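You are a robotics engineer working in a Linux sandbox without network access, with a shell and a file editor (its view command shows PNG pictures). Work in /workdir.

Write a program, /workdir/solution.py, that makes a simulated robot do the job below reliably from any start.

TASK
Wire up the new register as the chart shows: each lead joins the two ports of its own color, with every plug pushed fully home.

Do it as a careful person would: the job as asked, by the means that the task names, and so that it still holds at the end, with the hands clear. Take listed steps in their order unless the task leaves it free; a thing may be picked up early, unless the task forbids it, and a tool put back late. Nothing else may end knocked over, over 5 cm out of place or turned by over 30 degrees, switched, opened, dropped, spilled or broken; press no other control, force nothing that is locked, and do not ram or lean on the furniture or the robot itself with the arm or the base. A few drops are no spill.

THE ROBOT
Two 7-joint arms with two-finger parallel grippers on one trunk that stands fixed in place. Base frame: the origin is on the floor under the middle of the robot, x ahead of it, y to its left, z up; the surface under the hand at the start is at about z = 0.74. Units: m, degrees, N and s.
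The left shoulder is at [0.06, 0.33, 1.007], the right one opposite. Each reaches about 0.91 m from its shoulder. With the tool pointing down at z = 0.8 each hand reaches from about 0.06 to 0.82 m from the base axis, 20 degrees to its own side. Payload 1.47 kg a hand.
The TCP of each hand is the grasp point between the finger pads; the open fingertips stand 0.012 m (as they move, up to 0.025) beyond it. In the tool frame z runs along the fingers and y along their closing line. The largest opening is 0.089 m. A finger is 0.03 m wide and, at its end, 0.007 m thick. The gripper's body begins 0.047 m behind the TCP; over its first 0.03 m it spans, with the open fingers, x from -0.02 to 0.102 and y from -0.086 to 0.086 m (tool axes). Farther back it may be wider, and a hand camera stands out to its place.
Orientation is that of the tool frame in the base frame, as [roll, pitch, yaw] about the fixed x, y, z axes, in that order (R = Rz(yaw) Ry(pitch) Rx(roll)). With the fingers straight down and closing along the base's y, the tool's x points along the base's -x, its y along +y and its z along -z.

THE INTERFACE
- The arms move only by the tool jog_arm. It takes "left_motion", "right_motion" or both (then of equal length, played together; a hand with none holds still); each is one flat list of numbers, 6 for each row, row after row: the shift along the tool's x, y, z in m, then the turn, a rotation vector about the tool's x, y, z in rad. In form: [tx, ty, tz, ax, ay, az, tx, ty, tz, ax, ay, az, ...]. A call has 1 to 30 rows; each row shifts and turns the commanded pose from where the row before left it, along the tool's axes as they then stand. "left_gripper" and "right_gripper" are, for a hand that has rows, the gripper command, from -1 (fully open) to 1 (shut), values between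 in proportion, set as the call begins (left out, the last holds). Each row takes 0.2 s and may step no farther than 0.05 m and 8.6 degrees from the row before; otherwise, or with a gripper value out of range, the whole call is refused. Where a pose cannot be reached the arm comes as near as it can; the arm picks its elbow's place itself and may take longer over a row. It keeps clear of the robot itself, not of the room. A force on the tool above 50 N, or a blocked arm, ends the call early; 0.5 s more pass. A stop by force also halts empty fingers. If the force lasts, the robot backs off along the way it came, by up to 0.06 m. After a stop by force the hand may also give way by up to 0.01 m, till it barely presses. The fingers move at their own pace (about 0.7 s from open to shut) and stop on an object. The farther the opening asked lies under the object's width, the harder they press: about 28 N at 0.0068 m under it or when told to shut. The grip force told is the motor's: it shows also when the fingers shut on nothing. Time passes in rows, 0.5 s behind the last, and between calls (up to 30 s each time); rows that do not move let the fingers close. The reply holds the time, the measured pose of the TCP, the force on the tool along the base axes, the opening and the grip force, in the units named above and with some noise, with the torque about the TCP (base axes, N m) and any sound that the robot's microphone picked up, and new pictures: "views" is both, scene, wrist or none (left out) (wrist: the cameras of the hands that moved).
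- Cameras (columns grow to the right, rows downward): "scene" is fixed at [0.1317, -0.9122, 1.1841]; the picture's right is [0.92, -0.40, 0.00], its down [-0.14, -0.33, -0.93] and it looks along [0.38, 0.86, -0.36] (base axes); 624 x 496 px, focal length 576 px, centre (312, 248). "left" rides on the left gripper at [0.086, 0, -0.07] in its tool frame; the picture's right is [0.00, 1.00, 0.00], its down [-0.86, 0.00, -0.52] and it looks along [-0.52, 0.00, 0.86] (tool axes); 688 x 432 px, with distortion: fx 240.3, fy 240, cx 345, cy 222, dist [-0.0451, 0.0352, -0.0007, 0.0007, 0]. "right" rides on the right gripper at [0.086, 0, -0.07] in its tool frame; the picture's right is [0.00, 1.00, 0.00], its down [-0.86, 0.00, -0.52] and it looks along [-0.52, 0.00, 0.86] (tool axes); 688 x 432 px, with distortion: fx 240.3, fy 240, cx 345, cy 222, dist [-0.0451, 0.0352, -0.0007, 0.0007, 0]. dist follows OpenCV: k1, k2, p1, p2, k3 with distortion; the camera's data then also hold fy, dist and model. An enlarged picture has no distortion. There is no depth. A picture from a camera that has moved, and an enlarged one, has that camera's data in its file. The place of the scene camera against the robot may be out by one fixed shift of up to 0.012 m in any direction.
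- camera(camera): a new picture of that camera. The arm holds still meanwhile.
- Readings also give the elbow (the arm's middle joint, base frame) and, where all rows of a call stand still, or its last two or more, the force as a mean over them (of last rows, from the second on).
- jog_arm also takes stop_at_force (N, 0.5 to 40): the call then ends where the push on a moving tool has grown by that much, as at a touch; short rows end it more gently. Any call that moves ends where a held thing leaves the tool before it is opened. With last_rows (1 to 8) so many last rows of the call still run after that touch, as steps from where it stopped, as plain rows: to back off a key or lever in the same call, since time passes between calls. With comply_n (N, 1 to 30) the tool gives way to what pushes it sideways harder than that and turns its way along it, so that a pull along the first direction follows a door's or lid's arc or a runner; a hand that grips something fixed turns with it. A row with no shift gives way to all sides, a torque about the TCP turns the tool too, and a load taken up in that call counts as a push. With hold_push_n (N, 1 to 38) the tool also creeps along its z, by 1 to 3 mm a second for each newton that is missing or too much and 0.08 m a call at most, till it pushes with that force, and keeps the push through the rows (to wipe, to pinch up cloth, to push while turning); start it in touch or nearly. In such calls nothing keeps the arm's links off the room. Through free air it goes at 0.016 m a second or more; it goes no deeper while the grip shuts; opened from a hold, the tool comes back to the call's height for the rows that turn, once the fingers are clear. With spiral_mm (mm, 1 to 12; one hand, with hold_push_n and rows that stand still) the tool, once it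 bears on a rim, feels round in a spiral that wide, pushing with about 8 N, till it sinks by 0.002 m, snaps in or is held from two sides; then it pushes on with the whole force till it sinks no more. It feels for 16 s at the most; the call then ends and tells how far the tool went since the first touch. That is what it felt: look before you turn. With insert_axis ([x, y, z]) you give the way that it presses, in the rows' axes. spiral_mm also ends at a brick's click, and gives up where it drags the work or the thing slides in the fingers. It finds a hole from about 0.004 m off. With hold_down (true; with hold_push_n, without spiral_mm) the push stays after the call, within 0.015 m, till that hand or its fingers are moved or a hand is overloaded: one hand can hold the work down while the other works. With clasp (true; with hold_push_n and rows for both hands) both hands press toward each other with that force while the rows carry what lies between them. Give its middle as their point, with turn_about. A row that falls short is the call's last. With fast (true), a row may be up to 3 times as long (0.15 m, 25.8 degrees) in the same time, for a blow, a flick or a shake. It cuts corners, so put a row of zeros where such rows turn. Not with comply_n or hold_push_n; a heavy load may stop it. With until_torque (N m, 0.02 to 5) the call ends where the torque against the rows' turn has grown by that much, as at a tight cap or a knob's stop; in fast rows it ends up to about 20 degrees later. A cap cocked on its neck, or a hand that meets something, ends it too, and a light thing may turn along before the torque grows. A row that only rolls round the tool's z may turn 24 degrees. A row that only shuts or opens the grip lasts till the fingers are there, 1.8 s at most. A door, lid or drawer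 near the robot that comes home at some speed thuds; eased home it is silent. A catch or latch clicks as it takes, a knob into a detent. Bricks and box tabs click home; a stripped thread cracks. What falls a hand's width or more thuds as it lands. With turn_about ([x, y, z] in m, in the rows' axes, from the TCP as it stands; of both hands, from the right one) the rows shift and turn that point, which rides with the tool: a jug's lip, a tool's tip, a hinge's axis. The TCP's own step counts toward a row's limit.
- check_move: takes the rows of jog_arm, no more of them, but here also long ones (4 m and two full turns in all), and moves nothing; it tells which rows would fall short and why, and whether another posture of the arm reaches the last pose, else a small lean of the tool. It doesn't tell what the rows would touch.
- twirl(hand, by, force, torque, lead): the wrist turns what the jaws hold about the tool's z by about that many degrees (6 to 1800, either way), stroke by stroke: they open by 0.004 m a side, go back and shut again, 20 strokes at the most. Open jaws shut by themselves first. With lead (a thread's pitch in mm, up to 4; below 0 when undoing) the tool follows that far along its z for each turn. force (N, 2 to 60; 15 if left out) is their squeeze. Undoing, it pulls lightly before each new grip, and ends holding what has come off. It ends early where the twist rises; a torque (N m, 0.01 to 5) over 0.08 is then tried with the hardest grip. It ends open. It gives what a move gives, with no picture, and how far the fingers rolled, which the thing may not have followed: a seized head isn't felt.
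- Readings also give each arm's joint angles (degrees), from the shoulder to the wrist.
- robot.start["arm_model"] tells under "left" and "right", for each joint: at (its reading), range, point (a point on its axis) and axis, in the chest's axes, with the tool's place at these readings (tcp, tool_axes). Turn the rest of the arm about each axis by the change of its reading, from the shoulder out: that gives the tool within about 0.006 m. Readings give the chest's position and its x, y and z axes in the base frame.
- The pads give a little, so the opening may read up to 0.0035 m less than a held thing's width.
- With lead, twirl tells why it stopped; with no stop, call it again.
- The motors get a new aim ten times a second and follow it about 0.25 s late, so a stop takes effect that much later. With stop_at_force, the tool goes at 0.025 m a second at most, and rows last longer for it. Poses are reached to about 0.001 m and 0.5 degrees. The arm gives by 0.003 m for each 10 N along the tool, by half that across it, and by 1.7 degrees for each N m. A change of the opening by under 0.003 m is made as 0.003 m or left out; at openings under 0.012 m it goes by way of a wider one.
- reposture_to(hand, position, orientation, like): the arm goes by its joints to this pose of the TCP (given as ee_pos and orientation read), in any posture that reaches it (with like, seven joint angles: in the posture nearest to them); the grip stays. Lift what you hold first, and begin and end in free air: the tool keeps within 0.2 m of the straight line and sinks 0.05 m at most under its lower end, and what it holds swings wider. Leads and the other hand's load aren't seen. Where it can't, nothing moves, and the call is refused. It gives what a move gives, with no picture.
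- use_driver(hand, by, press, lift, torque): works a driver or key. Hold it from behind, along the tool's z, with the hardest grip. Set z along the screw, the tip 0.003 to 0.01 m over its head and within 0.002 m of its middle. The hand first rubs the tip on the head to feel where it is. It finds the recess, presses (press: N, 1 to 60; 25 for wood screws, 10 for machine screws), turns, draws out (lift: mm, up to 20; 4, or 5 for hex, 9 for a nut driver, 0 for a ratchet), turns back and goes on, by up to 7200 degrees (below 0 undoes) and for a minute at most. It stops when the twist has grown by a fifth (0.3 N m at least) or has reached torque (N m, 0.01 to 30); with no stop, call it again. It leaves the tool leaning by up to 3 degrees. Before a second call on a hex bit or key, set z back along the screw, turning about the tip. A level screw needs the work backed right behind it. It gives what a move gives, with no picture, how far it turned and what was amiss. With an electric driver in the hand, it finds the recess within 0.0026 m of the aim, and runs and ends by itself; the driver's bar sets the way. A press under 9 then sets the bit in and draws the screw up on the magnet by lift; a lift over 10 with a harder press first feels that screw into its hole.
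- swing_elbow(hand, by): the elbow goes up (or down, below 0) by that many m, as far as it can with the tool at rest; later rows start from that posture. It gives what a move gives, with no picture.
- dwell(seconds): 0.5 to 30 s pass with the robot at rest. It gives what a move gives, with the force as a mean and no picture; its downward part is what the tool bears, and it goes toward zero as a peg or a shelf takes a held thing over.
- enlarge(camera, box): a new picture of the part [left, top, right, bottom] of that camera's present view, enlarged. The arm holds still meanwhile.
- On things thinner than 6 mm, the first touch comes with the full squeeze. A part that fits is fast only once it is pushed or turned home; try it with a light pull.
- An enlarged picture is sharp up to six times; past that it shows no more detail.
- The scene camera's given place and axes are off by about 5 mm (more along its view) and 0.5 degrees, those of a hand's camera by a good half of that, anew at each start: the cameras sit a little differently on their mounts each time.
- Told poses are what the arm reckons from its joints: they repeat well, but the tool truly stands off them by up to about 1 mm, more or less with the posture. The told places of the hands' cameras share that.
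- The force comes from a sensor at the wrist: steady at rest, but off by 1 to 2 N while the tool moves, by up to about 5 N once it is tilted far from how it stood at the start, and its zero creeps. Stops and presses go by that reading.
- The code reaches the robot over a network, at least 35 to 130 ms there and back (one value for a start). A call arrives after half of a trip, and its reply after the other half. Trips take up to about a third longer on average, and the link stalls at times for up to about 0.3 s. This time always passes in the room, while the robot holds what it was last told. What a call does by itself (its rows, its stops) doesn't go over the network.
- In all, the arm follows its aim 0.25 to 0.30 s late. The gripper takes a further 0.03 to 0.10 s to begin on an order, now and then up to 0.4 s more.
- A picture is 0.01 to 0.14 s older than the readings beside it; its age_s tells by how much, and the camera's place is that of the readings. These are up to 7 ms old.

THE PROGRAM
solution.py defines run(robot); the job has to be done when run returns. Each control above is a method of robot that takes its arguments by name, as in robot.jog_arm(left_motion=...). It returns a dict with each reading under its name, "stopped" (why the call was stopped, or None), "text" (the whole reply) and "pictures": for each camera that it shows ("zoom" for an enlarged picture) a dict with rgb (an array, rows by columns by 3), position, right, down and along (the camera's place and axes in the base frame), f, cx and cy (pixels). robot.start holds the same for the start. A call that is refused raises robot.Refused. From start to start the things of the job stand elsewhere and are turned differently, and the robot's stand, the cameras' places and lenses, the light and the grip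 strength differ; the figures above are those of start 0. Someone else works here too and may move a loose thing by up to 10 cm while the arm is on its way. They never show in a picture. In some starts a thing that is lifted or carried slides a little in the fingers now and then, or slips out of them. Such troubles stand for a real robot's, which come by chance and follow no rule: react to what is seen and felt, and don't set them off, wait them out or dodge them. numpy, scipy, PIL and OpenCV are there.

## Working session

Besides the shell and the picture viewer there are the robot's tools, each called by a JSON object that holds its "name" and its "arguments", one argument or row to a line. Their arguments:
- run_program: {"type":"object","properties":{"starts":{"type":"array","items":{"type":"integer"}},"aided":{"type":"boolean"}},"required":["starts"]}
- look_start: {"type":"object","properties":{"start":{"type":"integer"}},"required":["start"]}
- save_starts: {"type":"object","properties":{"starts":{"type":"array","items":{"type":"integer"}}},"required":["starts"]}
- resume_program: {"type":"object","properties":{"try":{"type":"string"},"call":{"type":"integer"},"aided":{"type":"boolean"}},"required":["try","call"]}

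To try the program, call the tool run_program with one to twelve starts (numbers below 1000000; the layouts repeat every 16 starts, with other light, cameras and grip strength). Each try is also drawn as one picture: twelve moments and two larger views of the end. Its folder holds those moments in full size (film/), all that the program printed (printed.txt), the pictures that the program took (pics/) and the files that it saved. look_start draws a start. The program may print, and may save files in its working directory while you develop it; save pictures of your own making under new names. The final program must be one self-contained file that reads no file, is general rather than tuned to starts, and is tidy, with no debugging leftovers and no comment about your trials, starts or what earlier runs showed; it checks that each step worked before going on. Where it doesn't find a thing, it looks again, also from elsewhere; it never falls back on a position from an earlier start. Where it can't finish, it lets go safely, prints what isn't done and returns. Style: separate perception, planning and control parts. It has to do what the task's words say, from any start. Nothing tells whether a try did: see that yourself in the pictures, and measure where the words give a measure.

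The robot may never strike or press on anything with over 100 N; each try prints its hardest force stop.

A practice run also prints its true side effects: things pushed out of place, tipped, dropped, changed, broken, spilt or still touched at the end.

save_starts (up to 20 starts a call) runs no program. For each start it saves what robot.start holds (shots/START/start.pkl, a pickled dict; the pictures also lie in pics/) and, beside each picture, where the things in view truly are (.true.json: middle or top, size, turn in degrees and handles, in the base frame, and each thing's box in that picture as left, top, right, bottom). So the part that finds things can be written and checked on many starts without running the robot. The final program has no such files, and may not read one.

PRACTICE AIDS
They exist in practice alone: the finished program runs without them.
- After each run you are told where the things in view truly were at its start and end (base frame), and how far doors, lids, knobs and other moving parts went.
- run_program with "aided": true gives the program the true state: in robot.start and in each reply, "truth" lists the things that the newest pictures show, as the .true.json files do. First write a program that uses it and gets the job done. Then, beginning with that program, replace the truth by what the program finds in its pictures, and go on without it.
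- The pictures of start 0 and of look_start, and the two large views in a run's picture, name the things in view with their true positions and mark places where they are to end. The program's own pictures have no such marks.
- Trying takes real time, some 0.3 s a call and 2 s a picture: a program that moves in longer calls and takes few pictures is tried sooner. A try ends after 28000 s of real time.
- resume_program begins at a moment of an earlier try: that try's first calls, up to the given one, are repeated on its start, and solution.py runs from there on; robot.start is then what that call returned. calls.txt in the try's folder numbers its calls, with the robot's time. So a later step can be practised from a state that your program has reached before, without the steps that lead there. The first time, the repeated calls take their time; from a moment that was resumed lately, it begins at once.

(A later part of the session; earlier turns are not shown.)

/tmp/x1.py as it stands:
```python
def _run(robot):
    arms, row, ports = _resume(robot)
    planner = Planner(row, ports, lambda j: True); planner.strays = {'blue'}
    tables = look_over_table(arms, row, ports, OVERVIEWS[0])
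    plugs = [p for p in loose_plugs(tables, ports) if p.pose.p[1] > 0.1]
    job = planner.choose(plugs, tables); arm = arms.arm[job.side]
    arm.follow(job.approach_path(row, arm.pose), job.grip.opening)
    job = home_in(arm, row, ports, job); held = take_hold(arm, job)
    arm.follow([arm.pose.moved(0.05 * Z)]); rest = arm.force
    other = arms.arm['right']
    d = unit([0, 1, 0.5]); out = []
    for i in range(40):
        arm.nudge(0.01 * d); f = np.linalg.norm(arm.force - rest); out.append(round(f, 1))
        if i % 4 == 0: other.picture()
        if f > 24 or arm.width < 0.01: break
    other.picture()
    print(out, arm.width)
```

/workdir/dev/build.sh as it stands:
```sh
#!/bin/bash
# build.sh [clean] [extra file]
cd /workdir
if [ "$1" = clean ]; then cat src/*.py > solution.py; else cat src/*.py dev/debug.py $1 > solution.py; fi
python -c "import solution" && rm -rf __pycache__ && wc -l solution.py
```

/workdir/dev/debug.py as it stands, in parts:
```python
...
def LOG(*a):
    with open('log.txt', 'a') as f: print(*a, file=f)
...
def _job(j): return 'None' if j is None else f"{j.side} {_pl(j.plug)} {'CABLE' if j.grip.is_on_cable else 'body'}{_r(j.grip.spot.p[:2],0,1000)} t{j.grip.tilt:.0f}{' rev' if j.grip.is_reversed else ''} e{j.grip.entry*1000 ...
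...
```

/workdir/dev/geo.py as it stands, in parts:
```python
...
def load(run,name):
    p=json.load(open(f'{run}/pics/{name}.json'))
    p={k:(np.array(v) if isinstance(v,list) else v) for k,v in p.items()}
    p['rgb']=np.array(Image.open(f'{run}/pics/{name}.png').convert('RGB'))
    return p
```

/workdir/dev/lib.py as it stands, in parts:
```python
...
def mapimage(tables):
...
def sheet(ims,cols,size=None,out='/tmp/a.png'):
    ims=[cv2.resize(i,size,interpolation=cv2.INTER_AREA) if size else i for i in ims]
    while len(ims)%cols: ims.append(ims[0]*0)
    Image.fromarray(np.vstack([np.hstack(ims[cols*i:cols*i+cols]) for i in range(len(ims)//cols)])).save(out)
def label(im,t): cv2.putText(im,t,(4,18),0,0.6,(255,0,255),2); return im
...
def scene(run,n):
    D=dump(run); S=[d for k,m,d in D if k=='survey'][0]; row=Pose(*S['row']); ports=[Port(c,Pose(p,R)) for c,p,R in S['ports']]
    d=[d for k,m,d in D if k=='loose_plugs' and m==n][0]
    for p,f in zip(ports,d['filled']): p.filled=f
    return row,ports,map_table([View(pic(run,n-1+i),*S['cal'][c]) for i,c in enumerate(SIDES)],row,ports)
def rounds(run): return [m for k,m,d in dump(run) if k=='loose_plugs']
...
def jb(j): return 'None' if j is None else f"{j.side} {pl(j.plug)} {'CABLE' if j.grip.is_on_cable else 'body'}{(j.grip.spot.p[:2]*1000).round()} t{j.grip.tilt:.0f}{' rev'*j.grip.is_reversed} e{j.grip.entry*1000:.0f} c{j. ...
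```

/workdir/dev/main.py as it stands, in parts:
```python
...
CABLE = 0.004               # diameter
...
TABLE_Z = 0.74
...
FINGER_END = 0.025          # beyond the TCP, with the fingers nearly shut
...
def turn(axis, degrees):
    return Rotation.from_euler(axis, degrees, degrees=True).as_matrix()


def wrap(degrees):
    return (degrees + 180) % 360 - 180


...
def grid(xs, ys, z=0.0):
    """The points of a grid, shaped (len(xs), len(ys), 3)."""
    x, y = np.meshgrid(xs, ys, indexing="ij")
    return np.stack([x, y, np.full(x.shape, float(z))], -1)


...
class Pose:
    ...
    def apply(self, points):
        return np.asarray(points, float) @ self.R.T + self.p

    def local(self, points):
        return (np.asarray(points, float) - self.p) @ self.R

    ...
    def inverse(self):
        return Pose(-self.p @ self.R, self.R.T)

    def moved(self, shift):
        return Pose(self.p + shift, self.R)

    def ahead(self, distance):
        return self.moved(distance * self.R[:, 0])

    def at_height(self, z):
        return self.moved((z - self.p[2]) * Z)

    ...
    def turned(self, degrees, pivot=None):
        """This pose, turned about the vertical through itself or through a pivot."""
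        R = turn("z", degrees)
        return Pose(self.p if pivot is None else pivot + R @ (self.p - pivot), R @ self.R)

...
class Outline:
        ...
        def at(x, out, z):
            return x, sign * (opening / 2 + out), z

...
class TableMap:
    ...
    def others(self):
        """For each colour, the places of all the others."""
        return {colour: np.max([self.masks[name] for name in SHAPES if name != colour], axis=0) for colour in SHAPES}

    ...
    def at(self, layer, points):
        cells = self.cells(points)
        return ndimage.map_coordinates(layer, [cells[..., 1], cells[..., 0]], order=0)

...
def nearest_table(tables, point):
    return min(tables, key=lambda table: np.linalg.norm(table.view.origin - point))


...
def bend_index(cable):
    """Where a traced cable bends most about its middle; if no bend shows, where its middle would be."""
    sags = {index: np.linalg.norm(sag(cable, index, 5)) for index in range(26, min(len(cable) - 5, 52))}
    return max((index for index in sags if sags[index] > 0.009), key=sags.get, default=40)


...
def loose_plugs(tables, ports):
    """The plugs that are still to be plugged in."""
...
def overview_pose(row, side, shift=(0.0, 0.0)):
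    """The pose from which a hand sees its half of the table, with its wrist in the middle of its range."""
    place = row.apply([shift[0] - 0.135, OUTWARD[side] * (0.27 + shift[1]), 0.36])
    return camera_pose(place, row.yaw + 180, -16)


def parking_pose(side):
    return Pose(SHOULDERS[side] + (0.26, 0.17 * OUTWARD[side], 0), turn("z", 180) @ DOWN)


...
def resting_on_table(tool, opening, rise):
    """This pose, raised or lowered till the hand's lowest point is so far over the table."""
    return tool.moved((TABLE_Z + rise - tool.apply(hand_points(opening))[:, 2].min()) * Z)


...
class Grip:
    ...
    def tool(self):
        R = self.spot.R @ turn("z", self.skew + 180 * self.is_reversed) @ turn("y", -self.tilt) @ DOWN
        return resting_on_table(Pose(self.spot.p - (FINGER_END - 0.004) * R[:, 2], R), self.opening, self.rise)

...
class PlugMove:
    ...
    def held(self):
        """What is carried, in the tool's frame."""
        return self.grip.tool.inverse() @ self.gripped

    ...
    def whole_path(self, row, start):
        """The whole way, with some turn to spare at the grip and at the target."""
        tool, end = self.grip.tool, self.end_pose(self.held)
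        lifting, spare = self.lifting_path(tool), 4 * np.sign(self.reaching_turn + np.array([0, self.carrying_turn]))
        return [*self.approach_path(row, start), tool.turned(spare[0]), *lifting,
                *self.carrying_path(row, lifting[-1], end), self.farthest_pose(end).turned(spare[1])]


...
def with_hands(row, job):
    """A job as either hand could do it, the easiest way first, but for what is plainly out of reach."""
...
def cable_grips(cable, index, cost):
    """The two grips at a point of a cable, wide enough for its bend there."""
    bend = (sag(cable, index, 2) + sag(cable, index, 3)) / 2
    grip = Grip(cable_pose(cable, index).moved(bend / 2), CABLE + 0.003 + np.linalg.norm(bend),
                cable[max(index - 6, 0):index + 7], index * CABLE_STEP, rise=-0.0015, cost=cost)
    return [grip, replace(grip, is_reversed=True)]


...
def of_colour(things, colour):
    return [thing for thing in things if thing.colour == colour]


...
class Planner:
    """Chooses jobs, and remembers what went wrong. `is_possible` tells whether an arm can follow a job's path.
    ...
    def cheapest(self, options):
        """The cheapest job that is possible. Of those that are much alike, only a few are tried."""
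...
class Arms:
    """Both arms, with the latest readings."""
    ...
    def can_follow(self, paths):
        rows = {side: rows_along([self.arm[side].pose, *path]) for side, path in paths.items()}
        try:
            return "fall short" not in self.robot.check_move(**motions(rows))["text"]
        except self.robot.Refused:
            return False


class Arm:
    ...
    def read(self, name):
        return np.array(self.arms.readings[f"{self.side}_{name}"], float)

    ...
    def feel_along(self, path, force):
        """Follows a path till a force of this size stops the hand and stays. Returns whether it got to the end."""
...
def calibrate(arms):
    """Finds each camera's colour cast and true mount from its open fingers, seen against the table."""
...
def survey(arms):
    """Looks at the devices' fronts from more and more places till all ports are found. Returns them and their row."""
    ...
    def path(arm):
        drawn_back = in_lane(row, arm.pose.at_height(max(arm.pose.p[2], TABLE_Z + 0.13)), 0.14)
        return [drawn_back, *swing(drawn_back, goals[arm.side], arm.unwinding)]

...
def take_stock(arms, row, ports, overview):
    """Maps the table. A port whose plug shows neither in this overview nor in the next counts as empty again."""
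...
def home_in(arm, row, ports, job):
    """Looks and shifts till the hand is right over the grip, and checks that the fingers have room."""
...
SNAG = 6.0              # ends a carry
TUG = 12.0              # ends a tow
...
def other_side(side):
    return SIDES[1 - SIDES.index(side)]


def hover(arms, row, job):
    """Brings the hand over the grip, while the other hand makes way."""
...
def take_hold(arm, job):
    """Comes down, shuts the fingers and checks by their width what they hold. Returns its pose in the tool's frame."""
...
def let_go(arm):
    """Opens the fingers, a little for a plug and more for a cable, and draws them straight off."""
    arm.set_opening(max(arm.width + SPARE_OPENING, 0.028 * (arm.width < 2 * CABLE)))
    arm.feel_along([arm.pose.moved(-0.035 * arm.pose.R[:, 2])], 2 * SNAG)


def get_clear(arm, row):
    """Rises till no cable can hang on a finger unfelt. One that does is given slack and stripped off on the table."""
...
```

View /tmp/a.png

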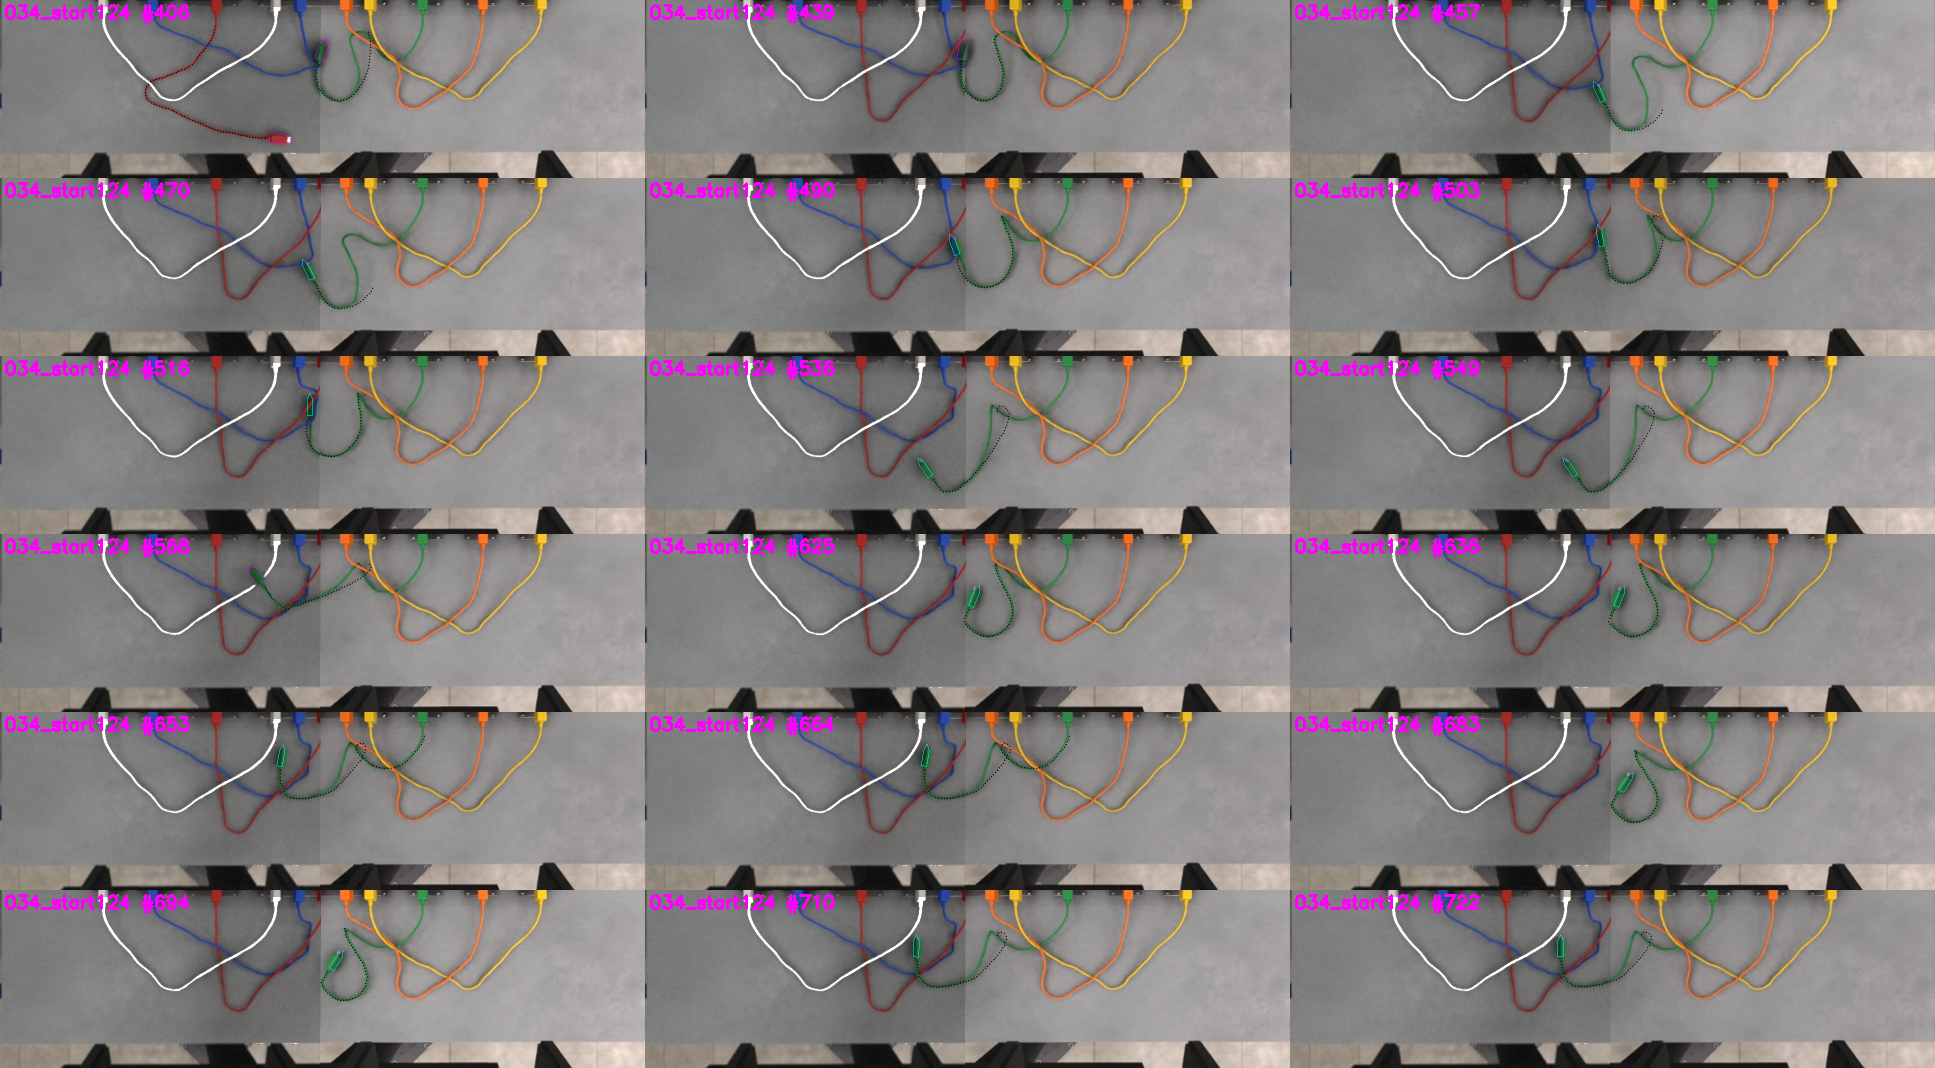

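```bash
cd /workdir; ls runs | grep -E '^03[234]' | tr '\n' ' '; cat > /tmp/t.py <<'E'
import sys; sys.path.insert(0,'/workdir/dev')
from lib import *
ims=[]
for run in ['034_start113','034_start116','034_start123','034_start124','034_start125']:
    n=rounds(run)[0]; row,ports,T=scene(run,n)
    im=np.ascontiguousarray(mapimage(T)[::-1,::-1]); ims.append(label(cv2.resize(im,None,fx=1.3,fy=1.0),f'{run} row {row.p.round(2)} yaw {row.yaw:.0f}'))
sheet(ims,1)
E
python /tmp/t.py
```

```text
032_start64 032_start65 032_start67 032_start68 032_start69 032_start71 032_start72 032_start73 032_start75 032_start76 032_start77 032_start79 033_start100 033_start108 033_start109 033_start81 033_start84 033_start88 033_start91 033_start92 033_start93 033_start97 034_start113 034_start114 034_start116 034_start117 034_start118 034_start122 034_start123 034_start124 034_start125 034_start126 
```

View /tmp/a.png

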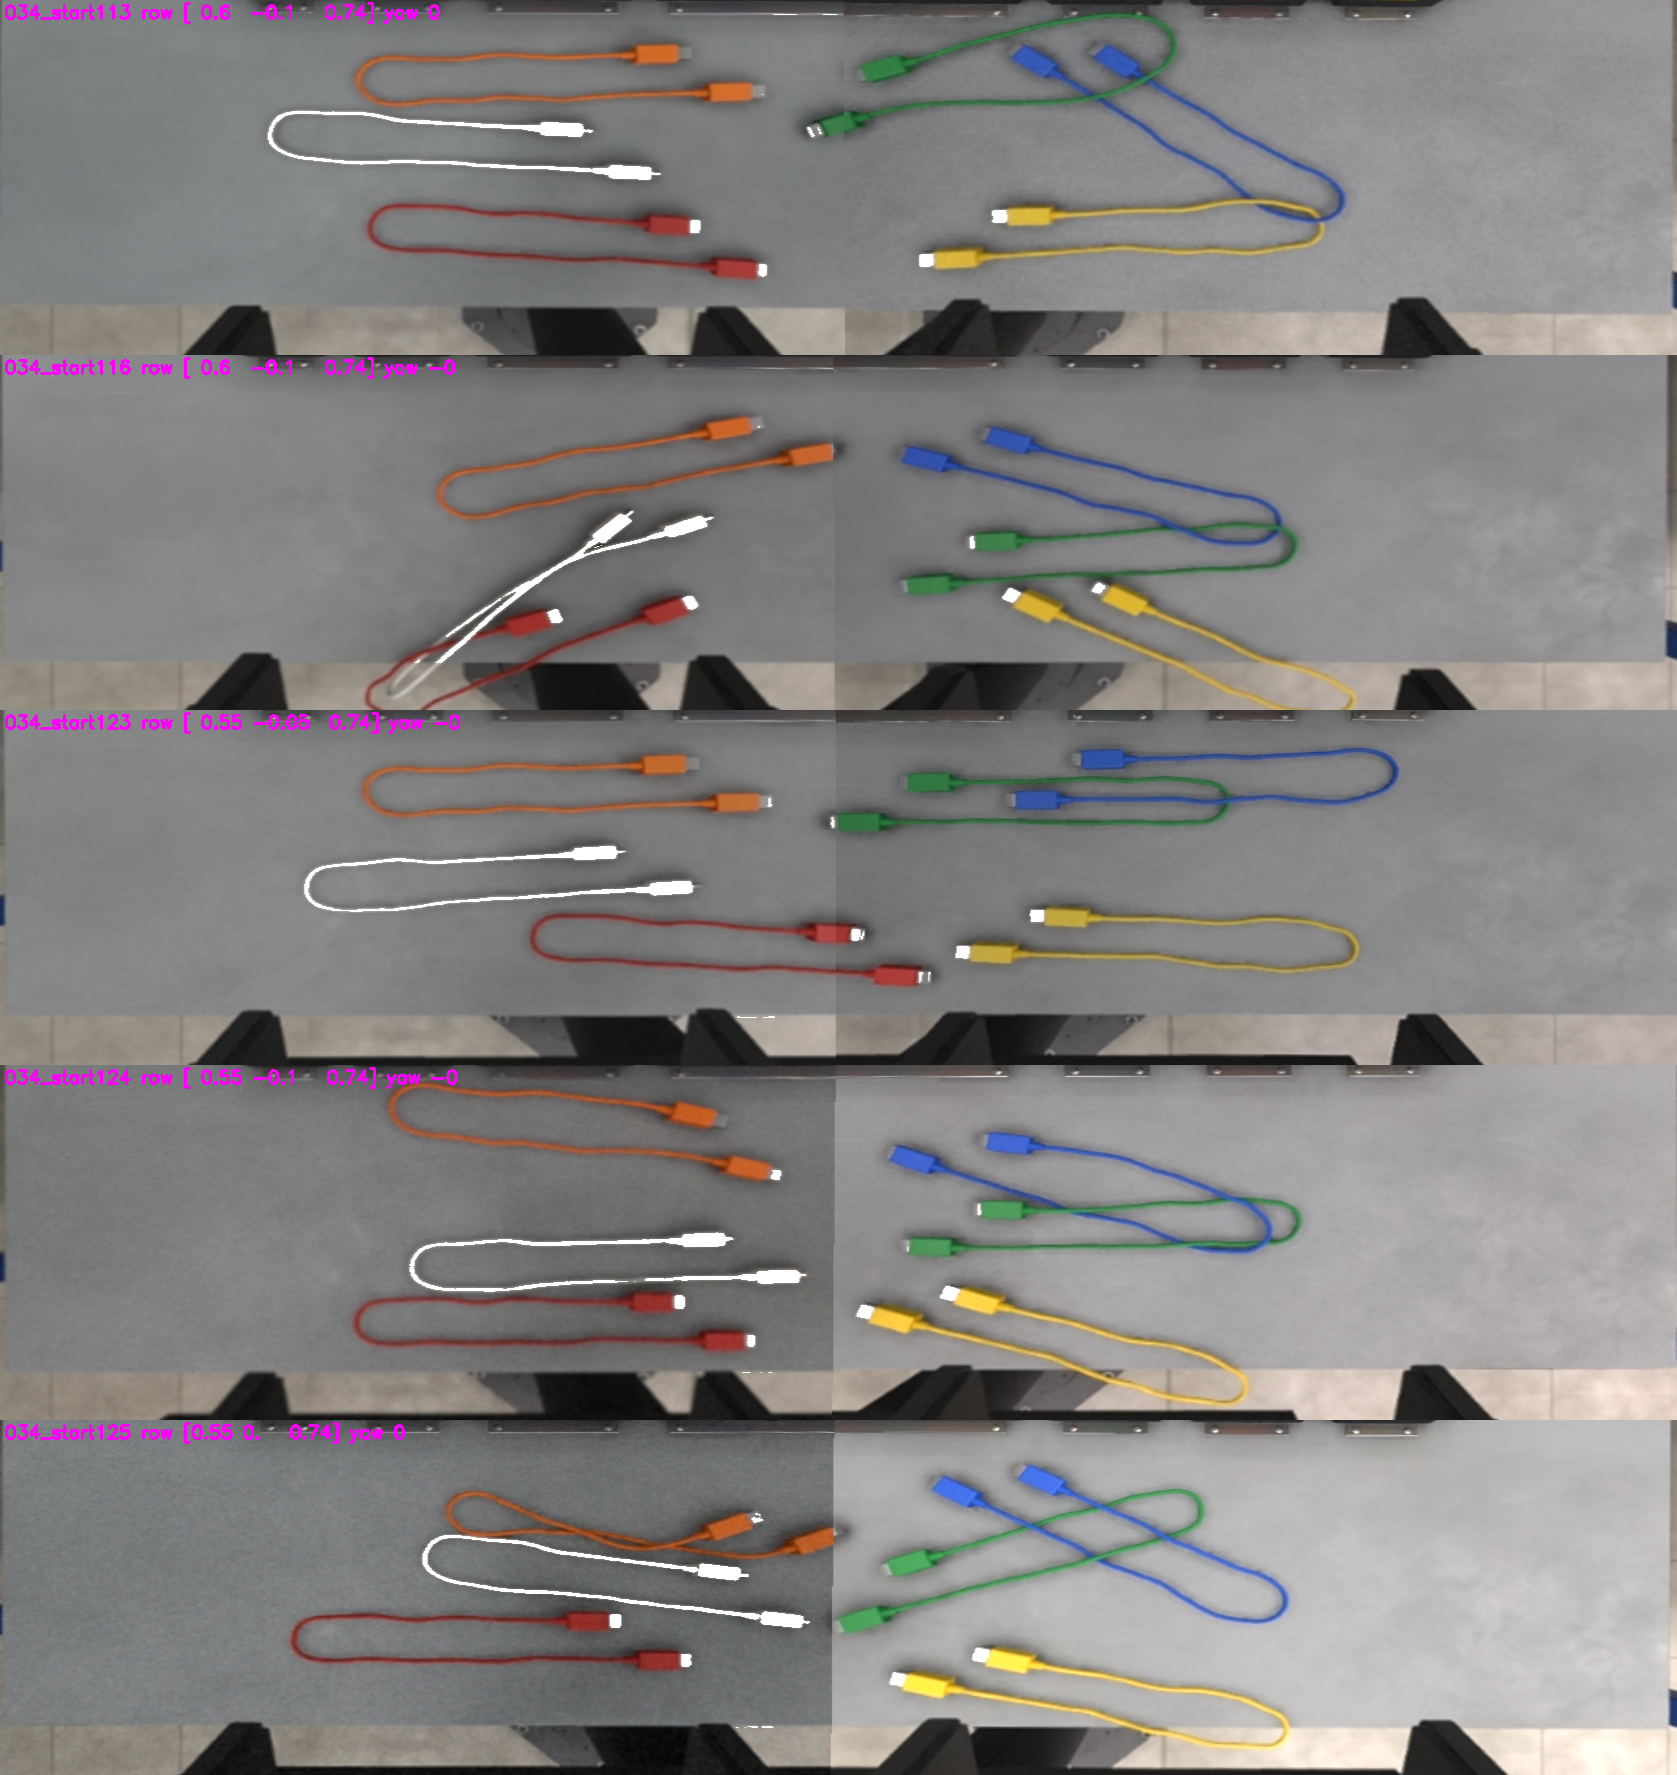

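```bash
cd /workdir; ls dev /tmp/*.py; cat /tmp/x.py; cat dev/ed.py; python - <<'E'
import pickle,numpy as np
st=pickle.load(open('shots/0/start.pkl','rb'))
m=st['arm_model']['right']
for k,v in m.items(): print(k, np.round(np.array(v,float),3).tolist())
E
grep -l getcwd dev/*.py old/* 2>/dev/null; df -h /workdir | tail -1
```

```text
/tmp/c1.py
/tmp/c2.py
/tmp/c3.py
/tmp/e.py
/tmp/e1.py
/tmp/e2.py
/tmp/e3.py
/tmp/e4.py
/tmp/e5.py
/tmp/f.py
/tmp/f1.py
/tmp/g.py
/tmp/h.py
/tmp/h2.py
/tmp/h3.py
/tmp/h4.py
/tmp/l16.py
/tmp/lay.py
/tmp/m1.py
/tmp/m2.py
/tmp/mem.py
/tmp/ov2.py
/tmp/p.py
/tmp/p1.py
/tmp/p2.py
/tmp/r1.py
/tmp/resume.py
/tmp/s1.py
/tmp/s2.py
/tmp/sc.py
/tmp/t.py
/tmp/t2.py
/tmp/t3.py
/tmp/t4.py
/tmp/t5.py
/tmp/t6.py
/tmp/t7.py
/tmp/t8.py
/tmp/t9.py
/tmp/td.py
/tmp/v.py
/tmp/x.py
/tmp/x1.py

dev:
base.py
build.sh
debug.py
ed.py
geo.py
hv.py
lib.py
main.py
mont.py
ov.py
rd.py
replay.py
res.py
rl.py
rs.py
show.sh
sk.py
sum.sh
MOST_ROUNDS = 32
class Ed:
    def __init__(s, name): s.path = f'/workdir/src/{name}.py'; s.s = open(s.path).read()
    def cut(s, a, b, new=''):
        assert s.s.count(a) >= 1, a
        i = s.s.index(a); j = s.s.index(b, i) if b else len(s.s)
        s.s = s.s[:i] + new + s.s[j:]; return s
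    def rep(s, a, b):
        assert s.s.count(a) == 1, (a, s.s.count(a))
        s.s = s.s.replace(a, b); return s
    def __enter__(s): return s
    def __exit__(s, t, *a):
        if t is None: open(s.path, 'w').write(s.s)
at [74.12, -41.93, -42.72, 126.68, -27.05, 87.1, -138.86]
range [[-175.0, 175.0], [-116.0, 118.0], [-175.0, 175.0], [-3.0, 181.0], [-175.0, 175.0], [-95.0, 178.0], [-175.0, 175.0]]
point [[0.06, -0.33, 0.0], [0.06, -0.33, 0.0], [0.006, -0.518, 0.218], [0.048, -0.5, 0.244], [0.332, -0.3, 0.295], [0.332, -0.3, 0.295], [0.389, -0.25, 0.198]]
axis [[0.0, 0.0, 1.0], [-0.962, 0.274, 0.0], [-0.183, -0.643, 0.744], [-0.569, 0.686, 0.453], [0.752, 0.657, -0.051], [-0.658, 0.753, -0.001], [0.001, -0.001, -1.0]]
slides [0.0, 0.0, 0.0, 0.0, 0.0, 0.0, 0.0]
tcp [0.39, -0.25, 0.049]
tool_axes [[-1.0, 0.0, -0.001], [0.0, 1.0, -0.001], [0.001, -0.001, -1.0]]
/dev/vda        252G  2.8G   79G   4% /
```

```bash
cd /workdir; cat > dev/variant.py <<'E'

import os
def variant(row, tag):
    """0, 1, ... for the tries of one call that share a layout."""
    for k in range(20):
        try:
            os.mkdir(f'/tmp/variant_{tag}_{k}'); return k
        except FileExistsError: pass
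def signature():
    t = [t for t in _R.start['truth'] if 'plug' in t['name']]
    t = sorted(t, key=lambda t: t['name'])
    return '_'.join(str(int(round(v * 50))) for x in t if 'blue' in x['name'] for v in x['centre'][:2])
E
cat > /tmp/h1.py <<'E'

HANG = 0.36
@dataclass
class Hoist(PlugMove):
    tilt: float = 0.0
    def hanging(self, tool, spot_x, share=1.0):
        R = Rotation.from_rotvec(np.radians(share * self.tilt) * np.cross(Z, spot_x)).as_matrix() @ tool.R
        end = tool.apply([0, 0, FINGER_END])
        return Pose(end - FINGER_END * R[:, 2], R)
    def lifting_path(self, start):
        x = self.grip.spot.R[:, 0]
        return [start.moved(0.008 * Z), start.moved(0.04 * Z - 0.01 * x)]
    def carrying_path(self, row, lifted, end):
        x, X1 = self.grip.spot.R[:, 0], self.target.R[:, 0]
        def mid(p): return p.moved((np.clip(row.local(p.p)[0], -0.22, -0.14) - row.local(p.p)[0]) * row.R[:, 0])
        up = self.hanging(mid(lifted.moved(-0.03 * x).at_height(TABLE_Z + HANG)), x)
        before = self.hanging(end.moved(0.30 * X1).at_height(TABLE_Z + HANG), X1)
        degrees = self.carrying_turn
        sw = [Pose(up.p + s * (before.p - up.p), up.turned(s * degrees).R) for s in np.linspace(0, 1, 7)[1:]]
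        return [up, *sw, self.hanging(end.moved(0.25 * X1 + 0.26 * Z), X1), self.hanging(end.moved(0.09 * X1 + 0.15 * Z), X1, 0.7), end]
    def end_pose(self, held):
        return resting_on_table(self.target @ held.inverse(), self.grip.opening, 0.012)

def hoisting_options(planner, plug, tables, tilt):
    row = planner.row
    bend = bend_index(plug.cable)
    grips = [g for k in (5, 7, 9, 11) if bend - k + 3 < len(plug.cable) for g in cable_grips(plug.cable, bend - k, 0.15 * k)]
    home = np.sign(np.mean([row.local(p.pose.p)[1] for p in of_colour(planner.ports, plug.colour)]))
    zone = grid(np.arange(0.15, 0.33, 0.005), np.arange(-0.05, 0.051, 0.005), CABLE)
    places = []
    for x, y in itertools.product(np.arange(-0.22, -0.099, 0.02), home * np.arange(0.06, 0.25, 0.03)):
        pose = Pose(row.apply([x, y, CABLE / 2]), turn('z', row.yaw - 90 * home))
        t = nearest_table(tables, pose.ahead(0.24).p)
        places.append((12 * t.at(t.others[plug.colour], pose.apply(zone)).mean() + 3 * abs(abs(y) - 0.18) + 3 * abs(x + 0.14), pose))
    places.sort(key=lambda p: p[0])
    for grip in planner.grips(plug, grips):
        for cost, pose in places[:6]:
            deg = wrap(pose.yaw - grip.spot.yaw - 180 * home) + 180 * home
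            yield grip.cost + cost, with_hands(row, Hoist(plug, grip, grip.spot, pose, deg, tilt=tilt))

def _run(robot):
    arms = Arms(robot); calibrate(arms); ports, row = survey(arms)
    v = variant(row, 'h1' + signature()); LOG('VARIANT', v); print('variant', v, os.getcwd())
    def is_possible(job):
        idle = other_side(job.side)
        return arms.can_follow({job.side: job.whole_path(row, arms.arm[job.side].pose), idle: [parking_pose(idle)]})
    planner = Planner(row, ports, is_possible)
    tables = take_stock(arms, row, ports, 0); plugs = loose_plugs(tables, ports)
    job = planner.cheapest(o for p in of_colour(plugs, 'blue') for o in hoisting_options(planner, p, tables, 50 * (v % 2)))
    LOG('choose_job:', _job(job))
    if job:
        arm = arms.arm[job.side]
        try:
            hover(arms, row, job); job = home_in(arm, row, ports, job); held = take_hold(arm, job)
            end = job.end_pose(held)
            arm.feel_along(job.lifting_path(arm.pose), SNAG)
            path = job.carrying_path(row, arm.pose, end)
            for part in (path[:1], path[1:7], path[7:9], path[9:]):
                arm.feel_along(part, TUG); robot.camera(camera='scene')
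            let_go(arm); get_clear(arm, row)
        except Setback as e: print(e); let_go(arm)
    tables = take_stock(arms, row, ports, 0); plugs = loose_plugs(tables, ports)
E
cat dev/variant.py /tmp/h1.py > /tmp/x1.py; dev/build.sh /tmp/x1.py
cat > /tmp/t.py <<'E'
import sys; sys.path.insert(0,'/workdir/dev')
from lib import *
exec(open('/tmp/h1.py').read().split('def _run')[0], main.__dict__)
for run in ['034_start113','034_start116','034_start123','034_start124','034_start125']:
    n=rounds(run)[0]; row,ports,T=scene(run,n); plugs=loose_plugs(T,ports); P=Planner(row,ports,lambda j:True)
    j=P.cheapest(o for p in of_colour(plugs,'blue') for o in main.hoisting_options(P,p,T,50))
    print(jb(j), j and (j.grip.way, len(j.whole_path(row,overview_pose(row,j.side)))), [(bend_index(p.cable),len(p.cable)) for p in of_colour(plugs,'blue')])
E
python /tmp/t.py
```

```text
2052 solution.py
right blue[540, -316]h51 CABLE[ 419. -482.] t0 e0 c0.75 -> Hoist [420. 109.]h-90 turns -140 230 cost 0.14 (0.18, 20) [(44, 79), (35, 79)]
right blue[515, -234]h70 CABLE[ 453. -424.] t0 e0 c0.77 -> Hoist [482.  49.]h-90 turns -117 207 cost 0.12 (0.17400000000000002, 20) [(34, 79), (45, 79)]
right blue[459, -201]h90 CABLE[ 464. -454.] t0 e0 c1.05 -> Hoist [410.  43.]h-90 turns -70 160 cost 0.07 (0.228, 20) [(34, 79), (45, 79)]
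right blue[470, -231]h81 CABLE[ 412. -408.] t0 e0 c1.56 -> Hoist [430. 112.]h-90 turns -120 210 cost 0.12 (0.162, 20) [(34, 79), (45, 79)]
right blue[477, -92]h59 CABLE[ 349. -316.] t0 e0 c0.75 -> Hoist [370.  60.]h-90 turns -93 183 cost 0.09 (0.234, 20) [(35, 79), (44, 79)]
```

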